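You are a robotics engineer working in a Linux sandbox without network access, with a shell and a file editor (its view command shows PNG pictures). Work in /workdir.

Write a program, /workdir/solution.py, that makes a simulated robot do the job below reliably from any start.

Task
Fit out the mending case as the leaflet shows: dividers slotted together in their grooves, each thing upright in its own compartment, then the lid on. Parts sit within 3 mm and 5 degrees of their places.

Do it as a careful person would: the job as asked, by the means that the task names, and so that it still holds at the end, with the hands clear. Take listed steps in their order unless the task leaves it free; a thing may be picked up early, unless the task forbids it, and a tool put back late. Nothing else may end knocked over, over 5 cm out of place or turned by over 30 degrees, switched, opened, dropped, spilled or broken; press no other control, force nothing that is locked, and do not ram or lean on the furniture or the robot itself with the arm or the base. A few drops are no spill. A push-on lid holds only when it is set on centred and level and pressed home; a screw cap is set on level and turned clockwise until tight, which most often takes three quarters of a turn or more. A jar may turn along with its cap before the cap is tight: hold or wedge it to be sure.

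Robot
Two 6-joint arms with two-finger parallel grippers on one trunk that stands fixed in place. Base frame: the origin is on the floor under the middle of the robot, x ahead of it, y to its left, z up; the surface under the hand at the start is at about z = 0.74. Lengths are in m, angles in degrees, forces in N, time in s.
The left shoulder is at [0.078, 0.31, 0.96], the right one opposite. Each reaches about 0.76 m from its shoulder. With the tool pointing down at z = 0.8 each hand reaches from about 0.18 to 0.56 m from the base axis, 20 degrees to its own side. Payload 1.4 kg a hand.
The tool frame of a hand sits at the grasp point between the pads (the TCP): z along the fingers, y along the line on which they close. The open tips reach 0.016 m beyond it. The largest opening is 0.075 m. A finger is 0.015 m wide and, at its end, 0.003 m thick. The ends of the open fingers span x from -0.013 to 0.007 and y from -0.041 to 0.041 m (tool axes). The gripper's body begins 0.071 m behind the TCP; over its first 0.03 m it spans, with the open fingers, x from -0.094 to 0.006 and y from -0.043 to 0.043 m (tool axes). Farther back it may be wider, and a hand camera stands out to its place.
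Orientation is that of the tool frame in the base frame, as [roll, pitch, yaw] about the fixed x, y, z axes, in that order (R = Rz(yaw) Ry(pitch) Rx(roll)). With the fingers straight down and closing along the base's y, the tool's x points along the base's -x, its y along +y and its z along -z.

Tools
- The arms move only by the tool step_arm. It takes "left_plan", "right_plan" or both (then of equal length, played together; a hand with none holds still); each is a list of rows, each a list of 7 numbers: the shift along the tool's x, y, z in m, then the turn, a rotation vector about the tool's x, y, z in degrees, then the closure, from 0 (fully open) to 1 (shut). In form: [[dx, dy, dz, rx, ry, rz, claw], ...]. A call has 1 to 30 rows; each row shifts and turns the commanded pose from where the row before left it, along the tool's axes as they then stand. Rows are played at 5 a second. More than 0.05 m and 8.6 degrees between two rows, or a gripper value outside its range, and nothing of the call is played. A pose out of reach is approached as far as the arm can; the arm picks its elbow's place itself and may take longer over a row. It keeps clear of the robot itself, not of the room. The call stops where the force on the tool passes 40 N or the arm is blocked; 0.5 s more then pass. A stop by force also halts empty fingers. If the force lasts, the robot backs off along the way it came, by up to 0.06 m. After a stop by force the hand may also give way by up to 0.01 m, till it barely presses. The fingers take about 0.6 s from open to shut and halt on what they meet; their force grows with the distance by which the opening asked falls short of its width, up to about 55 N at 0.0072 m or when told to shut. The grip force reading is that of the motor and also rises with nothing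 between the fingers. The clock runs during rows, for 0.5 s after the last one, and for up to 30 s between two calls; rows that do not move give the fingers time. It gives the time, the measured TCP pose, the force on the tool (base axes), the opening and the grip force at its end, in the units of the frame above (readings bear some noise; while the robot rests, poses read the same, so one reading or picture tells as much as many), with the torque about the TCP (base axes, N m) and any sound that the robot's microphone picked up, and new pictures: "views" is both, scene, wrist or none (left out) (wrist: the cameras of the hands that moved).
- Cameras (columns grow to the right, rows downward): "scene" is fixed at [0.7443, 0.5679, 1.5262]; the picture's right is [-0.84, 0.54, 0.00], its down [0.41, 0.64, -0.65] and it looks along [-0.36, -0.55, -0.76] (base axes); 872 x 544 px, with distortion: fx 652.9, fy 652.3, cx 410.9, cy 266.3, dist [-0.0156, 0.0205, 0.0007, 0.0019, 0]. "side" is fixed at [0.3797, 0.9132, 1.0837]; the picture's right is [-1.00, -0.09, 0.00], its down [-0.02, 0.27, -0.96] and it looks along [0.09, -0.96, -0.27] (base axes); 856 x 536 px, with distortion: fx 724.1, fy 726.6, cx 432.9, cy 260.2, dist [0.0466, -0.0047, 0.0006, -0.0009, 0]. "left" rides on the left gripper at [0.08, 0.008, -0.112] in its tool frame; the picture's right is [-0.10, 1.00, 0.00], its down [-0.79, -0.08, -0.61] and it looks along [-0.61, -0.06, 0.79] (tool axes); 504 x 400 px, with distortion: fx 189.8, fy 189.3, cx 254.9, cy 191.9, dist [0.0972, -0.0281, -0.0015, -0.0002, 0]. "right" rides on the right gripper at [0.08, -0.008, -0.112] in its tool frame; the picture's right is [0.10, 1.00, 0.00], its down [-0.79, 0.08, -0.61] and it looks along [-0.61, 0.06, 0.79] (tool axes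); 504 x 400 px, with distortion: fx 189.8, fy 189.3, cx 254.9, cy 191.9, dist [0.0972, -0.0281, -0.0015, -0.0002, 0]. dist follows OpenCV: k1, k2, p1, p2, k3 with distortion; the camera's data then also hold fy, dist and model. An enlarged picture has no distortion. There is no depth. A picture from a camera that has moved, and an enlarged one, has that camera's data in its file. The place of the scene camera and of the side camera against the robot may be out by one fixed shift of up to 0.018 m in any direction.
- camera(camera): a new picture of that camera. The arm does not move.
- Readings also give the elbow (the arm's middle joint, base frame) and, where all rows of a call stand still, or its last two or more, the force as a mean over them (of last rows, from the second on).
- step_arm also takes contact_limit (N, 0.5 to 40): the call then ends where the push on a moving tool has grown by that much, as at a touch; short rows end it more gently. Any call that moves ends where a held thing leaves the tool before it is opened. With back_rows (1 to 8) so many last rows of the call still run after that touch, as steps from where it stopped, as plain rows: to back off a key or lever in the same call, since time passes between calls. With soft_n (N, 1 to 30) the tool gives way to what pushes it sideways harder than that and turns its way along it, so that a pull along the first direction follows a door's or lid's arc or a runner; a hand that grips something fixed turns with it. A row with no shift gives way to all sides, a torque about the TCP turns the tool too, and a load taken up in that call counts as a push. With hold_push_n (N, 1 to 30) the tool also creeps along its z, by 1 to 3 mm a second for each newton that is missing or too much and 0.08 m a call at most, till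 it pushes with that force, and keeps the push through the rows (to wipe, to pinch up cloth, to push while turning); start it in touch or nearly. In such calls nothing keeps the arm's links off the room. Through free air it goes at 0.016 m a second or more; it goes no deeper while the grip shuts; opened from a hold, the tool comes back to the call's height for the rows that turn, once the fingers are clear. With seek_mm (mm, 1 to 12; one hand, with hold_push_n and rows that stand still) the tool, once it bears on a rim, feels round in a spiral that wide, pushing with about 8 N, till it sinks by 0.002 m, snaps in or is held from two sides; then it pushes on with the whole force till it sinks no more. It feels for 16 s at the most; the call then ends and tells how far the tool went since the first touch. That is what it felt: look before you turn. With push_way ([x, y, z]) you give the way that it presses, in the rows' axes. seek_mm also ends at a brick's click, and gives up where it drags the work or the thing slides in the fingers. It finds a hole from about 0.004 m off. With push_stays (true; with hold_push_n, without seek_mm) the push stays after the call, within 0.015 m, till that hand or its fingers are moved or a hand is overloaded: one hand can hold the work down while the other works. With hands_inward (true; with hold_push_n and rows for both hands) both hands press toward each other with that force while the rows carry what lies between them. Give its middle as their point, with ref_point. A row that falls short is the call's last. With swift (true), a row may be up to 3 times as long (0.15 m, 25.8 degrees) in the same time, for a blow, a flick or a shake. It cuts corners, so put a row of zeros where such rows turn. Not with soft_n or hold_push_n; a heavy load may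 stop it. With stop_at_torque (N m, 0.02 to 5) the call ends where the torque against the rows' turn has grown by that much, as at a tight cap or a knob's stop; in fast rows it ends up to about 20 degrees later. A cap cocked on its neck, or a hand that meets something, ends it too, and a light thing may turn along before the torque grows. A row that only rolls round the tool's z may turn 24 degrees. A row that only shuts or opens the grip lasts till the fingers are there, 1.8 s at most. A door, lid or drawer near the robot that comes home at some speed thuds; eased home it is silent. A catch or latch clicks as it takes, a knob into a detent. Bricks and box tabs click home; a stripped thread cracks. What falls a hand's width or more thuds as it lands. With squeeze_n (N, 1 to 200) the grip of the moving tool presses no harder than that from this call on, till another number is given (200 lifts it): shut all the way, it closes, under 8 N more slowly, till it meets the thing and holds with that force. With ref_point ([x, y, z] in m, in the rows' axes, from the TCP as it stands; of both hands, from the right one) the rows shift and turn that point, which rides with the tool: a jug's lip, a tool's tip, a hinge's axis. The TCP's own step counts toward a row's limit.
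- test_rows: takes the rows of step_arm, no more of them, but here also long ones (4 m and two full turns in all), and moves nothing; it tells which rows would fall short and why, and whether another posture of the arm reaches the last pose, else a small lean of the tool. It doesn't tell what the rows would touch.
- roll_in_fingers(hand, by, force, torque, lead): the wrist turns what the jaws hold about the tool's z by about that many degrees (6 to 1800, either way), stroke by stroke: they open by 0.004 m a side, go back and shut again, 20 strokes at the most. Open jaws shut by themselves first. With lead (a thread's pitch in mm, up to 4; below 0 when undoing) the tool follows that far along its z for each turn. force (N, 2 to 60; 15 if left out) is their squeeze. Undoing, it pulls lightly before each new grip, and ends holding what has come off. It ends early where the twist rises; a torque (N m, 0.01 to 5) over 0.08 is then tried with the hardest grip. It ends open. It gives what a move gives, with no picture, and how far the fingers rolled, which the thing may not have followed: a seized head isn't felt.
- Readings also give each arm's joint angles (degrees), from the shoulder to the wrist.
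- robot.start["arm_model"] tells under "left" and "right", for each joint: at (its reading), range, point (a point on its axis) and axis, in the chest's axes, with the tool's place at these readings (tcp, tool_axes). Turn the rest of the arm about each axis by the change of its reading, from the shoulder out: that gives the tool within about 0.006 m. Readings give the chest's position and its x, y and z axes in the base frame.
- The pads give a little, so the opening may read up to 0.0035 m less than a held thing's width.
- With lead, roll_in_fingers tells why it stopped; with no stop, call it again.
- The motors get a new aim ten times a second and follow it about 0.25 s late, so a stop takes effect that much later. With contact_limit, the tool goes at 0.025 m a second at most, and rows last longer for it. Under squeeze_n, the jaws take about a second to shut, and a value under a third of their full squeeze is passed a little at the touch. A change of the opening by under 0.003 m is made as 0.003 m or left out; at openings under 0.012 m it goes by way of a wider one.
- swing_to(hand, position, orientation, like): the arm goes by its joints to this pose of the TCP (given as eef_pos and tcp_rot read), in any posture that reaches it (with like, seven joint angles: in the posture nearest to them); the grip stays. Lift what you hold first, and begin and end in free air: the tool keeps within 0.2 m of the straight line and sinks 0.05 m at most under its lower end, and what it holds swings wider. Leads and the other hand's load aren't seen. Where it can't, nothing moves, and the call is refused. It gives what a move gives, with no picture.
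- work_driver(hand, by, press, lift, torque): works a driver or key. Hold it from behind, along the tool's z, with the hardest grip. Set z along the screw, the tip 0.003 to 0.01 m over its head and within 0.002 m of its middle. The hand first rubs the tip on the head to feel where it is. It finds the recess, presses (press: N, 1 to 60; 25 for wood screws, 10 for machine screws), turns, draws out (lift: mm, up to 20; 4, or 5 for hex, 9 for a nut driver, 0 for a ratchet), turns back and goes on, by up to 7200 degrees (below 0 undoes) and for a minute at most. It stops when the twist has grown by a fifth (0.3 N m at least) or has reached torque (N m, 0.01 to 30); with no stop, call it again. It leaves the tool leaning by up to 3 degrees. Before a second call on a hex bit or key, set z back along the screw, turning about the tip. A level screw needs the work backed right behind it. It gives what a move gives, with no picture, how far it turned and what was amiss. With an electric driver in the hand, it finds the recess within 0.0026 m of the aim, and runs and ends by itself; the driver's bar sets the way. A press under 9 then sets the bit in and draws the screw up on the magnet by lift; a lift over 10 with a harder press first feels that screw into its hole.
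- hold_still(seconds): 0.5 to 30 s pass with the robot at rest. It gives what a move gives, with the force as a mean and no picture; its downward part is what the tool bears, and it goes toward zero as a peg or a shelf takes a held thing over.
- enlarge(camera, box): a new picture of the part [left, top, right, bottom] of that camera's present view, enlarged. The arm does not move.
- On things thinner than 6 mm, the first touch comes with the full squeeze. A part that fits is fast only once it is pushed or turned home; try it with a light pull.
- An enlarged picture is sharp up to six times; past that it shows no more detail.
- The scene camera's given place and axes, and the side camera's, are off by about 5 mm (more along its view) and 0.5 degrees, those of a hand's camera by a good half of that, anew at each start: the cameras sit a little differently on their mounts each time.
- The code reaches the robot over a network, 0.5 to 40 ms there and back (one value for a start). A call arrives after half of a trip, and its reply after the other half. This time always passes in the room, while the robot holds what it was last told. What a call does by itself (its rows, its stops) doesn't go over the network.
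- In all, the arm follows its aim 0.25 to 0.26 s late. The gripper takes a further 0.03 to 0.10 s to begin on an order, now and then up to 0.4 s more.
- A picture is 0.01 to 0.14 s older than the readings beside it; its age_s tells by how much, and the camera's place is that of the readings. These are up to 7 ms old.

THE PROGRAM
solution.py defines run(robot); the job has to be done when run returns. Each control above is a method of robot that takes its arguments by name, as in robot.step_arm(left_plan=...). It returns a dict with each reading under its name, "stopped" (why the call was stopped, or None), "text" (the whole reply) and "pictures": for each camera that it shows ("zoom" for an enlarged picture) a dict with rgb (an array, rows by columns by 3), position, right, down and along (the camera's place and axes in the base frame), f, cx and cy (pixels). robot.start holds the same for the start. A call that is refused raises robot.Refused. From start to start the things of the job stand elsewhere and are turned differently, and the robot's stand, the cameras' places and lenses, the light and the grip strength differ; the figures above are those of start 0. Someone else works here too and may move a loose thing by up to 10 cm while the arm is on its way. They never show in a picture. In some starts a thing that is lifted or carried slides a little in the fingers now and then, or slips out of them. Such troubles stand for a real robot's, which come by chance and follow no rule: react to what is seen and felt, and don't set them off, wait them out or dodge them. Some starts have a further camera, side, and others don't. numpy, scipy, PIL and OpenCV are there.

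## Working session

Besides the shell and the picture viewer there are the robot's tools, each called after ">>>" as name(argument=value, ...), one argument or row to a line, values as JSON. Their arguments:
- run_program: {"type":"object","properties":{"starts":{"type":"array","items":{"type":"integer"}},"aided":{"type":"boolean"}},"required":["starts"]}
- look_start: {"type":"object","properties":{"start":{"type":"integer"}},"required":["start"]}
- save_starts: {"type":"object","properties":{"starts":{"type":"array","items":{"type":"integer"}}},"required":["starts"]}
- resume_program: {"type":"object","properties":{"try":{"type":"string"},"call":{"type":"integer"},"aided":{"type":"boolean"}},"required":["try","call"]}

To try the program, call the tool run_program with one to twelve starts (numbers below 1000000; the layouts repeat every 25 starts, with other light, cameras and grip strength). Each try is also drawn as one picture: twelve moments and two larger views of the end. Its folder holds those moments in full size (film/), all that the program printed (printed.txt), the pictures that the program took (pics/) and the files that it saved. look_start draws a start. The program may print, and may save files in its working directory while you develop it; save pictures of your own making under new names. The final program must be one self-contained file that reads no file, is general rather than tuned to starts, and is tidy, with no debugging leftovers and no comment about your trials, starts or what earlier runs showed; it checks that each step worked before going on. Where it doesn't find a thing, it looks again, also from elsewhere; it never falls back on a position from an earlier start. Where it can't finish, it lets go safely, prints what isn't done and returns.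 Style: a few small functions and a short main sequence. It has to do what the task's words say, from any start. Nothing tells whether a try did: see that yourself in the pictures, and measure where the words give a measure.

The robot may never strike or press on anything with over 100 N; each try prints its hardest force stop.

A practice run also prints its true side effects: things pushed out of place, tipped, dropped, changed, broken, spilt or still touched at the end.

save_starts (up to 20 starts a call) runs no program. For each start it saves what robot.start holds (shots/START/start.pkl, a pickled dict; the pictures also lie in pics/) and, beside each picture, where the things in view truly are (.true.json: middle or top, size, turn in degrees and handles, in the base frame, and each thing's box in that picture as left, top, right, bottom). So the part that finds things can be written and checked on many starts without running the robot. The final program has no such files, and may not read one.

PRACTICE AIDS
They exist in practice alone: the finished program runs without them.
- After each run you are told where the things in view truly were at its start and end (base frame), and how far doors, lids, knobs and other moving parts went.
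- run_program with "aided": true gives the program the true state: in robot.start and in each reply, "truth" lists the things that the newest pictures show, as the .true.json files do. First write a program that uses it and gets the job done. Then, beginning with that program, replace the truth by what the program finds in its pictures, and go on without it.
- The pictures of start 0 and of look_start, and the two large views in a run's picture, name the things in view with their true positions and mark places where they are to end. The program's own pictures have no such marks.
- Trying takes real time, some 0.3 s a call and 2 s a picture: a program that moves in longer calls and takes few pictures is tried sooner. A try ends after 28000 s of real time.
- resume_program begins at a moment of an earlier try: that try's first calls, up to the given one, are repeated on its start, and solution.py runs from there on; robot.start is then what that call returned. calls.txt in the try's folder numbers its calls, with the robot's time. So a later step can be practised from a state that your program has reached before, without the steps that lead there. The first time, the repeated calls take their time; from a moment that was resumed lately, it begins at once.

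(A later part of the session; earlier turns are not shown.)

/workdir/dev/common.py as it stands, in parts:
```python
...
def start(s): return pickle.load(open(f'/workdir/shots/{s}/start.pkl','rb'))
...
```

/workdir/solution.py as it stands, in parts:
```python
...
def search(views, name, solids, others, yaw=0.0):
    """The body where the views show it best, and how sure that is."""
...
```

View /workdir/view/e0.png

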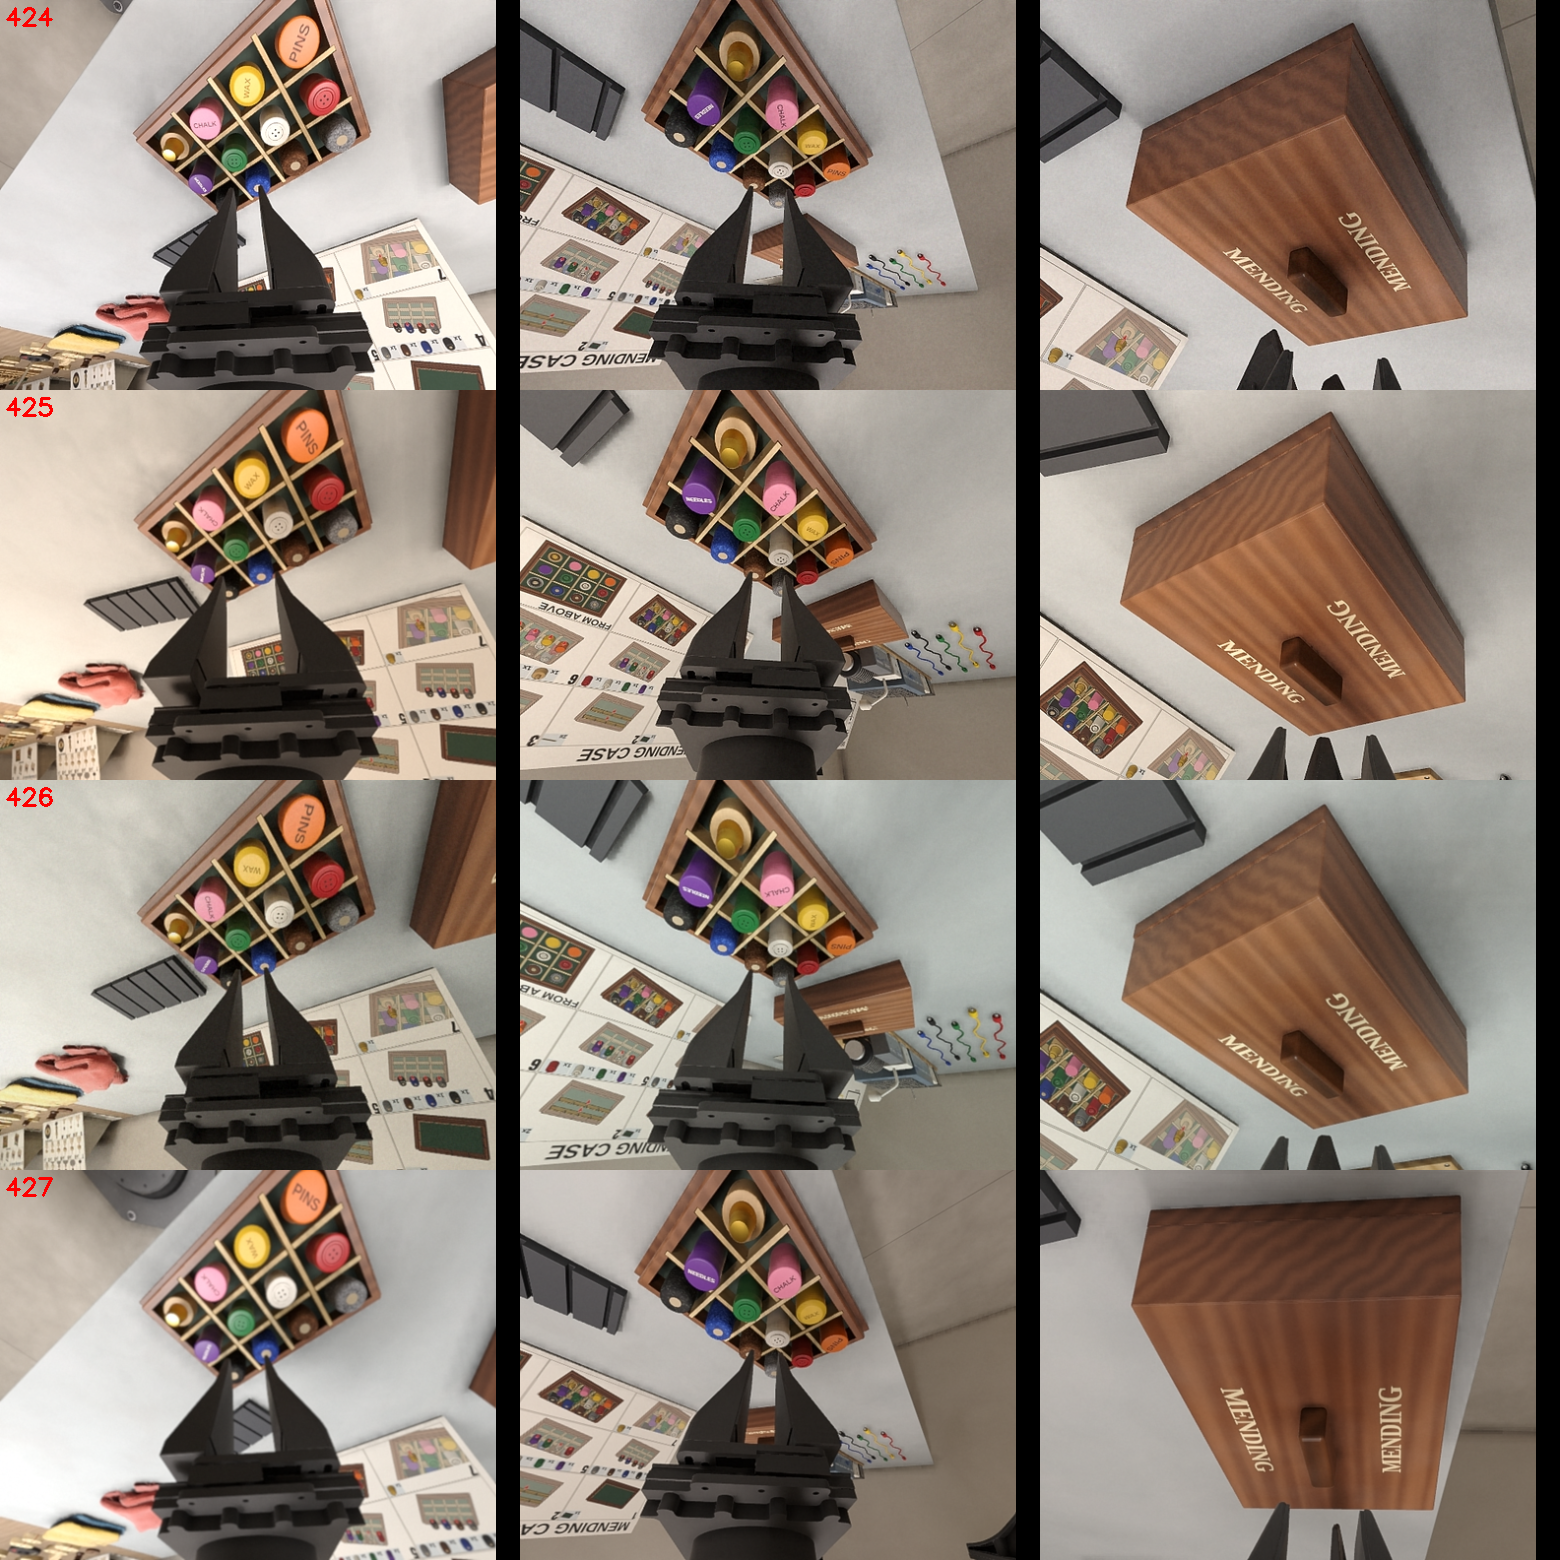

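View /workdir/view/e1.png

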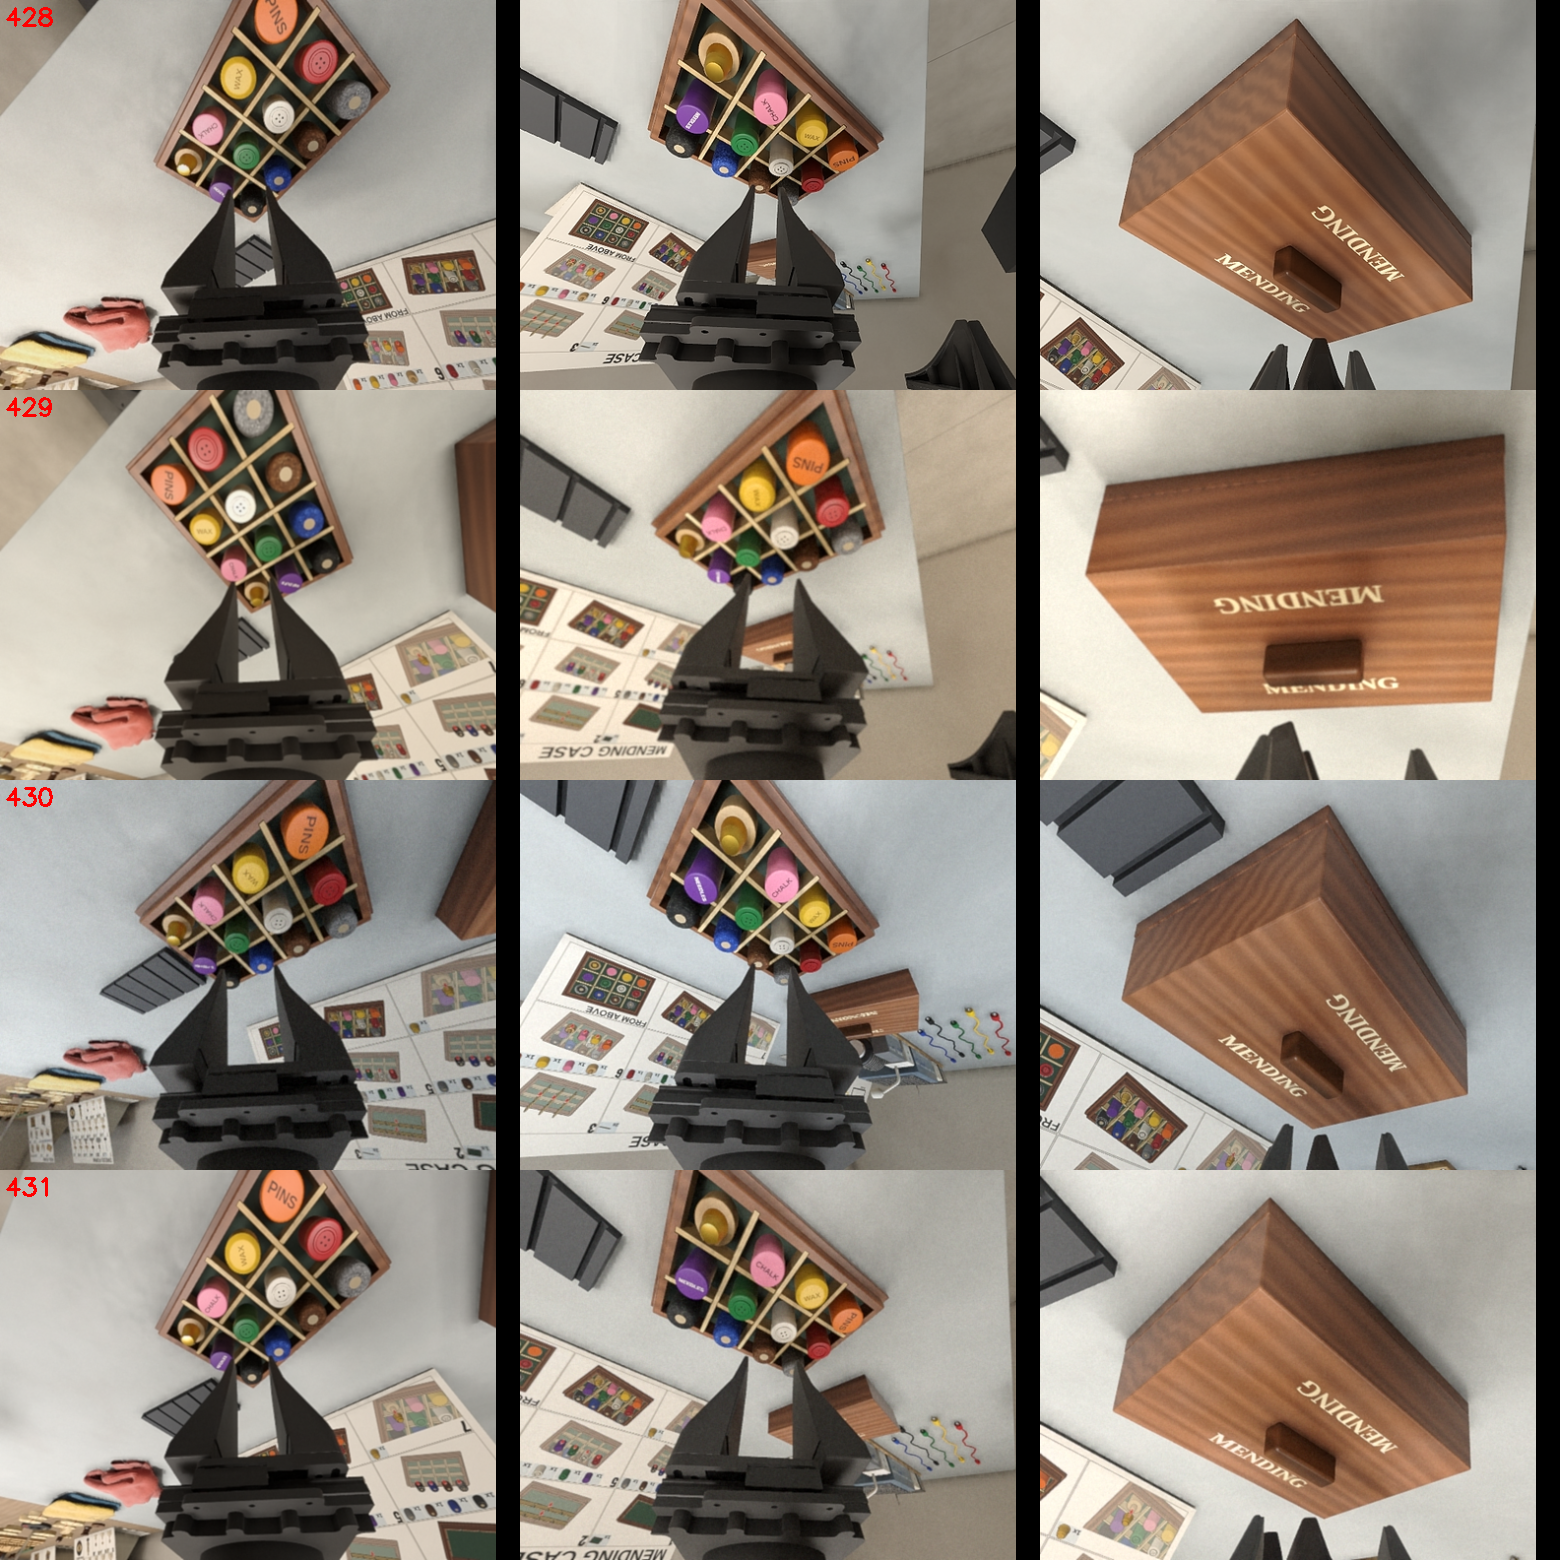

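View /workdir/view/e2.png

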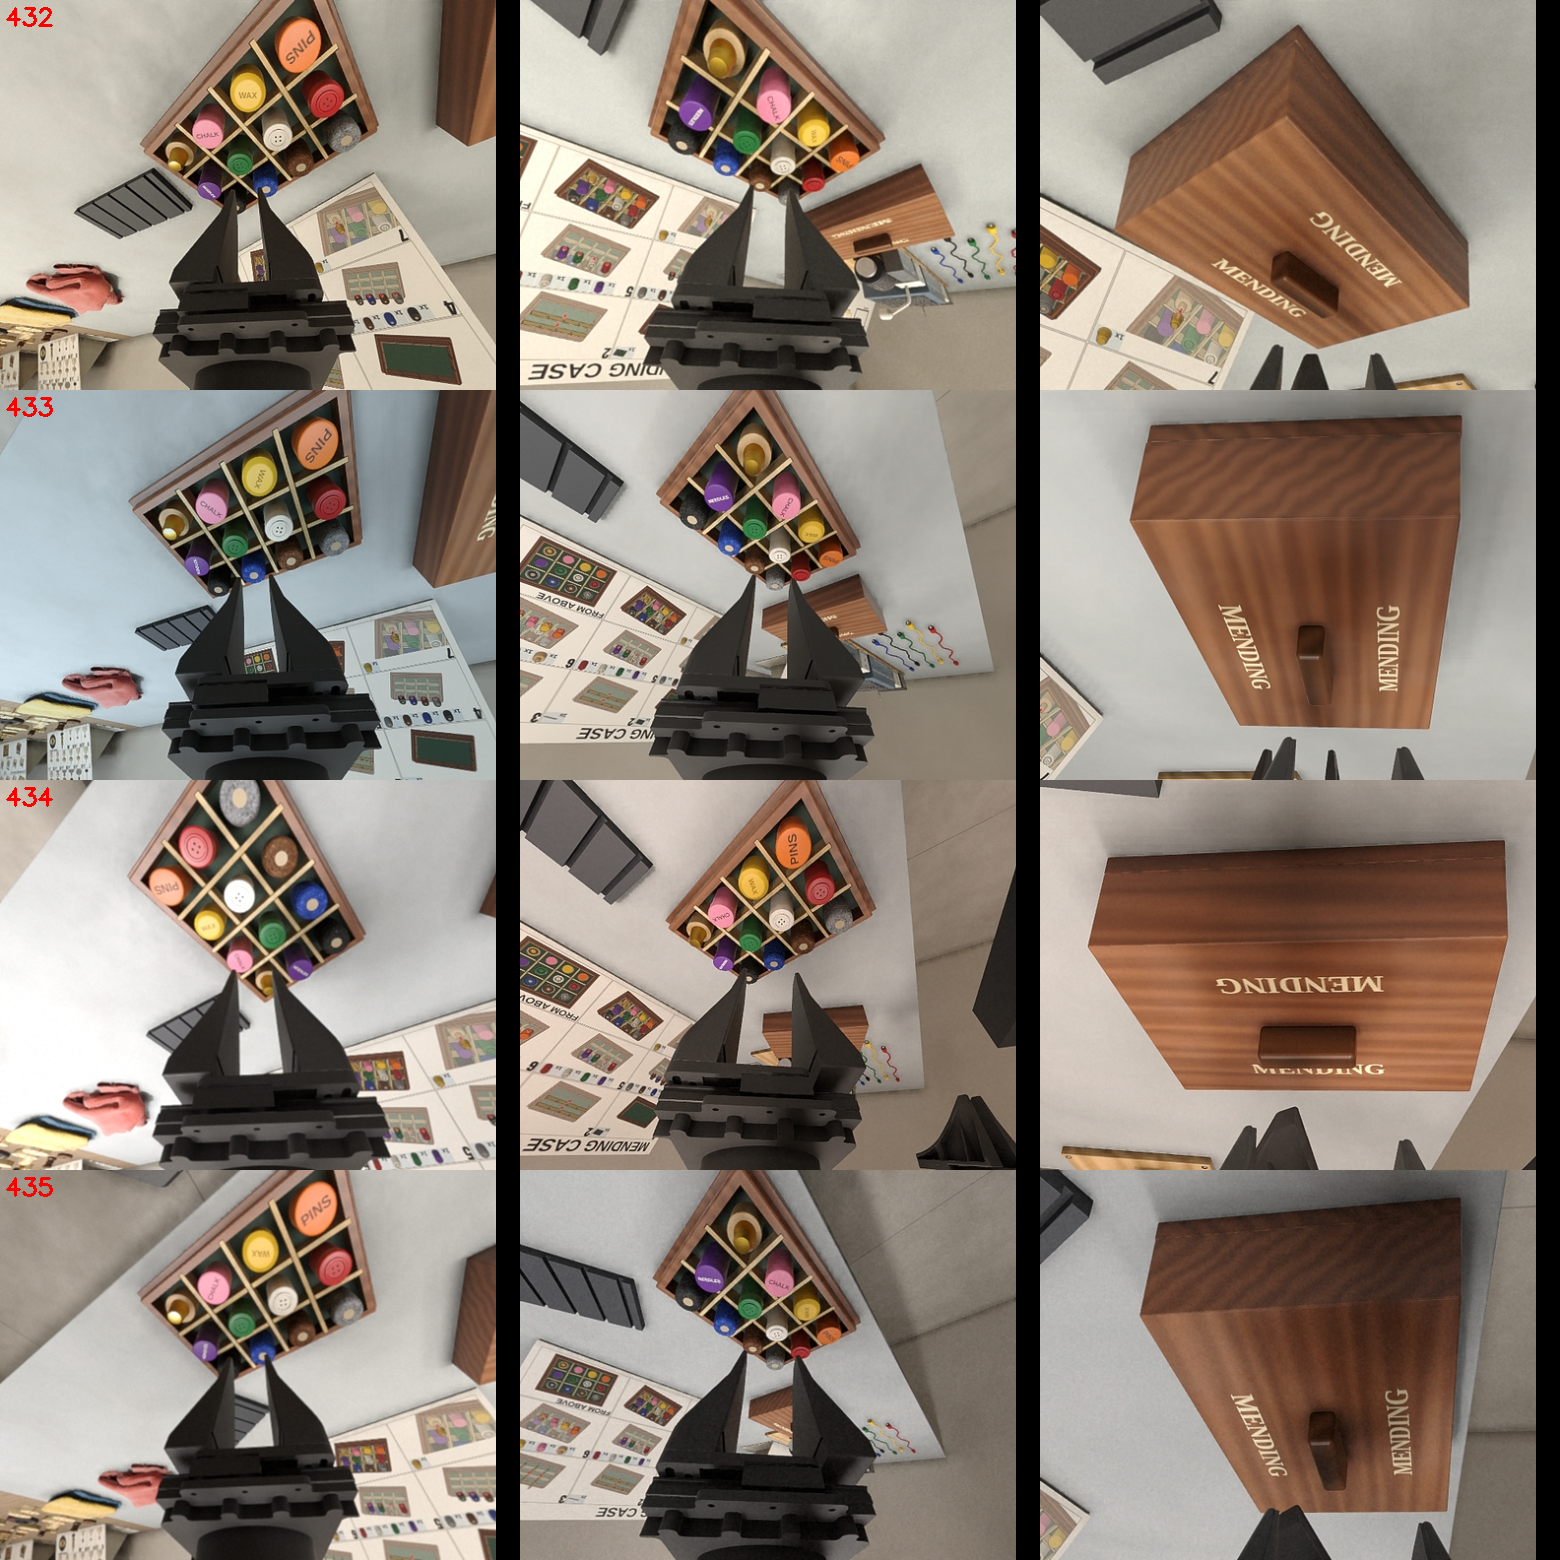

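```bash
cd /workdir && dev/py - <<'EOF'
import glob,re
for s in (433,428):
    fs=sorted(glob.glob(f'/workdir/runs/044_start{s}/pics/*.png'));k=''.join(re.sub(r'.*_(\w).*',r'\1',f.split('/')[-1]) for f in fs);print(s,len(fs),k,[m.start() for m in re.finditer('llllrrrr',k)],fs[-1])
EOF
tail -135 runs/044_start433/calls.txt | awk '{printf "%s:%s:%s ", $1,$2,substr($4,1,4)}'; grep -v "step_arm$\|camera$\|enlarge$\|swing_to$" runs/044_start4*/calls.txt | head
```

```text
433 241 lrsslllllllllrrrrrrrrrlllllllllrrrrrrrllllrrrzrzrzrzrzrzrzrzrzrzrrrzrzrzrrrzrzrzrrrzrzrzrrrzrzrzrzrzllllzllllzllllzlzlzrrrrzllllzllllzrrrrzllllzlzllllzrrrrzrzllllzllllzrrrrzlzlzrzrzllllllrrrrlzlzrzrzlzlzrzrzllllllrrrrlzlzrzrzlzlzrzrzllzzzzzz [9, 27, 183, 209] /workdir/runs/044_start433/pics/745_zoom.png
428 210 lrsslllllllllrrrrrrrrrllllrrrlllrrrrrrllllllrrrzrzrzrrrzrzrzrzrzrzrzrzrzrzrrrzrzrzrzrrrzrzrzrzrrrrzrzrzrzllllzllllzllllzllllzllllzllllzrrrrzrzrrrrzrrrrzllllllllrrrrlzlzrzrzrrrrzrzrrrrzrrrrzllllzlzlzrzrzllzzzzzz [9, 156] /workdir/runs/044_start428/pics/669_zoom.png
558:1081.2:step 559:1081.3:came 560:1084.6:step 561:1084.7:came 562:1088.8:step 563:1088.9:came 564:1091.8:step 565:1091.9:came 566:1096.8:step 567:1097.6:swin 568:1101.1:step 569:1101.2:came 570:1104.3:step 571:1104.4:came 572:1108.7:step 573:1108.8:came 574:1111.7:step 575:1111.8:came 576:1118.8:step 577:1119.5:swin 578:1124.9:step 579:1124.9:came 580:1125.1:enla 581:1125.6:came 582:1126.0:enla 583:1132.0:step 584:1132.7:swin 585:1139.3:step 586:1139.3:came 587:1139.7:enla 588:1140.2:came 589:1140.5:enla 590:1160.7:step 591:1161.4:swin 592:1167.0:step 593:1167.0:came 594:1167.4:enla 595:1167.8:came 596:1168.1:enla 597:1174.0:step 598:1174.8:swin 599:1181.4:step 600:1181.4:came 601:1181.6:enla 602:1182.1:came 603:1182.4:enla 604:1202.0:step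 605:1202.7:swin 606:1203.9:step 607:1208.4:step 608:1208.5:came 609:1209.7:step 610:1212.3:step 611:1212.3:came 612:1213.6:step 613:1216.2:step 614:1217.4:step 615:1220.9:step 616:1221.0:came 617:1224.5:step 618:1224.6:came 619:1228.7:step 620:1228.8:came 621:1231.7:step 622:1231.8:came 623:1236.8:step 624:1237.5:swin 625:1241.1:step 626:1241.1:came 627:1244.3:step 628:1244.3:came 629:1248.7:step 630:1248.7:came 631:1251.8:step 632:1251.9:came 633:1258.6:step 634:1259.3:swin 635:1264.7:step 636:1264.7:came 637:1265.0:enla 638:1265.5:came 639:1265.7:enla 640:1271.7:step 641:1272.5:swin 642:1279.0:step 643:1279.1:came 644:1279.4:enla 645:1279.7:came 646:1279.9:enla 647:1302.5:step 648:1303.2:swin 649:1308.6:step 650:1308.6:came 651:1309.0:enla 652:1309.4:came 653:1309.8:enla 654:1315.8:step 655:1316.5:swin 656:1323.1:step 657:1323.1:came 658:1323.5:enla 659:1324.0:came 660:1324.3:enla 661:1347.8:step 662:1348.6:swin 663:1349.7:step 664:1354.3:step 665:1354.3:came 666:1355.6:step 667:1358.1:step 668:1358.2:came 669:1359.4:step 670:1362.2:step 671:1368.2:step 672:1368.2:enla 673:1373.6:step 674:1373.6:enla 675:1377.1:step 676:1379.6:step 677:1382.2:step 678:1384.7:step 679:1384.8:enla 680:1388.0:step 681:1388.0:enla 682:1390.2:step 683:1391.8:step 684:1391.8:enla 685:1396.0:step 686:1397.1:step 687:1399.2:step 688:1399.2:enla 689:1405.8:step 690:1406.6:swin 691:1412.5:step 692:1413.3:swin 
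```

```bash
cd /workdir && dev/py - <<'EOF'
import glob,cv2,numpy as np
fs=sorted(glob.glob('/workdir/runs/044_start433/pics/*.png'))
ims=[]
for i in (181,182,183,208,209,234):
    m=cv2.imread(fs[i]);m=cv2.resize(m,(504,400));cv2.putText(m,str(i),(5,25),0,0.8,(0,0,255),2);ims.append(m)
fs=sorted(glob.glob('/workdir/runs/044_start428/pics/*.png'))
for i in (153,154,155):
    m=cv2.imread(fs[i]);m=cv2.resize(m,(504,400));cv2.putText(m,'428:'+str(i),(5,25),0,0.8,(0,0,255),2);ims.append(m)
cv2.imwrite('view/a.png',np.vstack([np.hstack(ims[k:k+3]) for k in(0,3,6)]))
EOF
sed -n 540,558p runs/044_start433/calls.txt | awk '{printf "%s:%s:%s ", $1,$2,substr($4,1,4)}'; grep -n "LID\b" -A3 src/b_shapes.py | head -20; grep -n "def grasp" -A8 src/f_plan.py; grep -n "^TIP\|^PAD\|TIP," src/*.py | head
```

```text
540:1028.6:step 541:1029.4:swin 542:1035.9:step 543:1036.0:came 544:1036.3:enla 545:1036.8:came 546:1037.2:enla 547:1062.9:step 548:1063.6:swin 549:1064.8:step 550:1069.5:step 551:1069.6:came 552:1070.9:step 553:1073.4:step 554:1073.4:came 555:1074.7:step 556:1076.5:step 557:1077.7:step 558:1081.2:step 115:LID = [block((-107.7, 107.7), (-77.7, 77.7), (0, 48.6), "case"), block((-30, 30), (-8.5, 8.5), (48.6, 70.6), "case")]
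116-RACK = [block((-40, 40), (-81, 81), (0, 11), "rack")]
117-LONG, SHORT = divider(96.5, (-48, 0, 48)), divider(66.5)
118-
10:def grasp(place, heading, tilt):
11-    """The hand pose that has its pads over a place and its fingertips at the place's height."""
12-    at = pointing(place, heading, tilt) @ pose(-PAD)
13-    return raised(at, place[2] - apply(at, TIP)[2])
14-
15-
16-def dots(solids, spacing):
17-    """Points along the edges of some solids."""
18-    return np.concatenate([np.linspace(start, end, int(norm(end - start) / spacing) + 2)
src/f_plan.py:5:PAD = np.array([-2.8, 0, 8]) * MM  # the middle of the pads, in the tool's frame
src/f_plan.py:6:TIP = np.array([6.5, 0, 16]) * MM  # the lowest corner of the fingers
```

View /workdir/view/a.png

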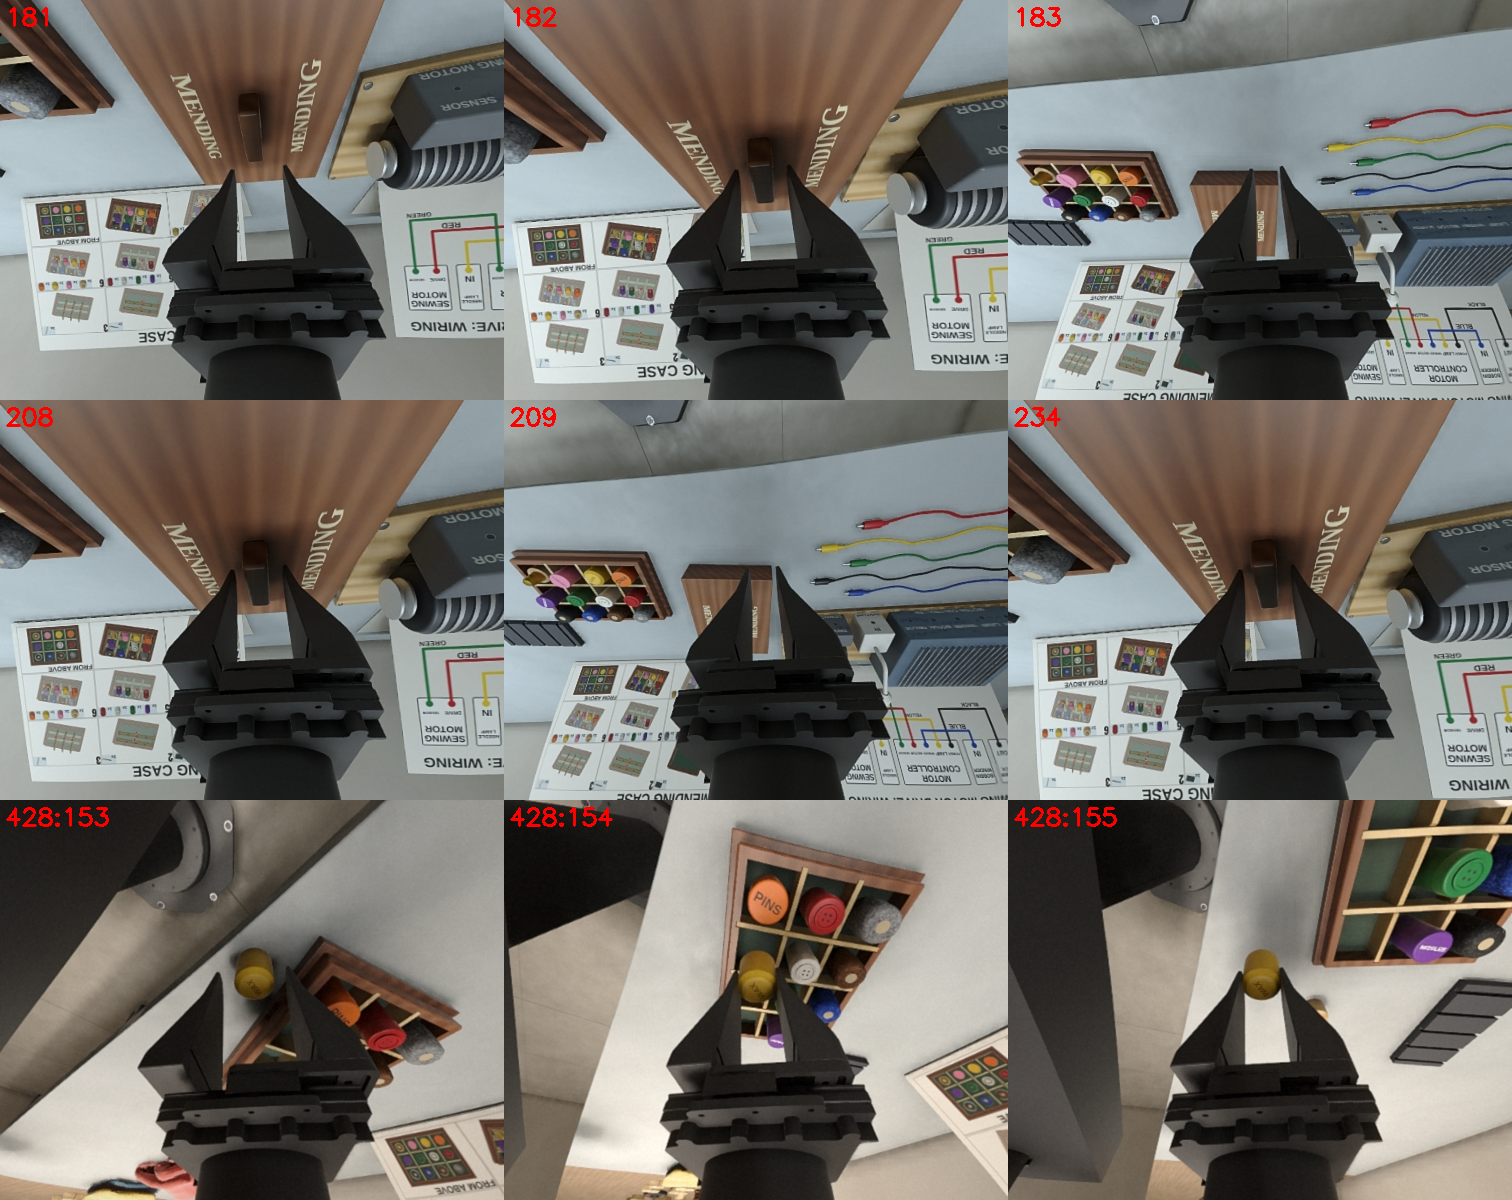

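```bash
cd /workdir && cmp solution.py runs/044_start435/solution.py && cmp solution.py runs/043_start412/solution.py && echo "same file as in both batches"; python3 - <<'EOF'
import ast,re,collections
s=open('/workdir/solution.py').read();t=ast.parse(s)
use=collections.Counter(n.id for n in ast.walk(t) if isinstance(n,ast.Name) and isinstance(n.ctx,ast.Load))
use.update(n.attr for n in ast.walk(t) if isinstance(n,ast.Attribute))
defs=[n.name for n in ast.walk(t) if isinstance(n,(ast.FunctionDef,ast.ClassDef))]+[n.id for n in ast.walk(t) if isinstance(n,ast.Name) and isinstance(n.ctx,ast.Store)]
print('unused:',sorted({d for d in defs if not use[d] and not d.startswith('_')}))
print('imports:',[ast.unparse(n) for n in t.body if isinstance(n,(ast.Import,ast.ImportFrom))])
print('suspect:',[l.strip() for l in s.split('\n') if re.search(r'\bopen\(|imread|imwrite|pickle|truth|note\(|TODO|debug|trial|sleep',l)])
print('prints:',[l.strip() for l in s.split('\n') if 'print(' in l])
EOF
cat runs/04[34]_*/printed.txt | cut -c1-90
```

```text
same file as in both batches
unused: ['run']
imports: ['import functools', 'import itertools', 'import statistics', 'import cv2', 'import numpy as np', 'from scipy.optimize import least_squares', 'from scipy.spatial import ConvexHull, cKDTree', 'from scipy.spatial.transform import Rotation']
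suspect: []
prints: ['print(f"Setback: {fault}.")', 'print("The hands could not be taken clear.")', 'print("Not in place: " + ", ".join(name for _, name in to_do(room)) + ".")']
Setback: the black wool is not where it was.
Setback: the lid is not where it was.
Setback: the red button tube is not where it was.
Setback: the red button tube is not where it was.
Setback: the fingers have no room to let go of the wax.
Setback: something has been moved.
Setback: the brown wool is not where it was.
Setback: the chalk is not where it was.
Setback: the left arm was stopped: stopped in row 5 (left hand): the held thing left the t
Setback: the left arm was stopped: stopped in row 11 (left hand): the held thing left the 
Setback: the brown wool is not where it was.
```

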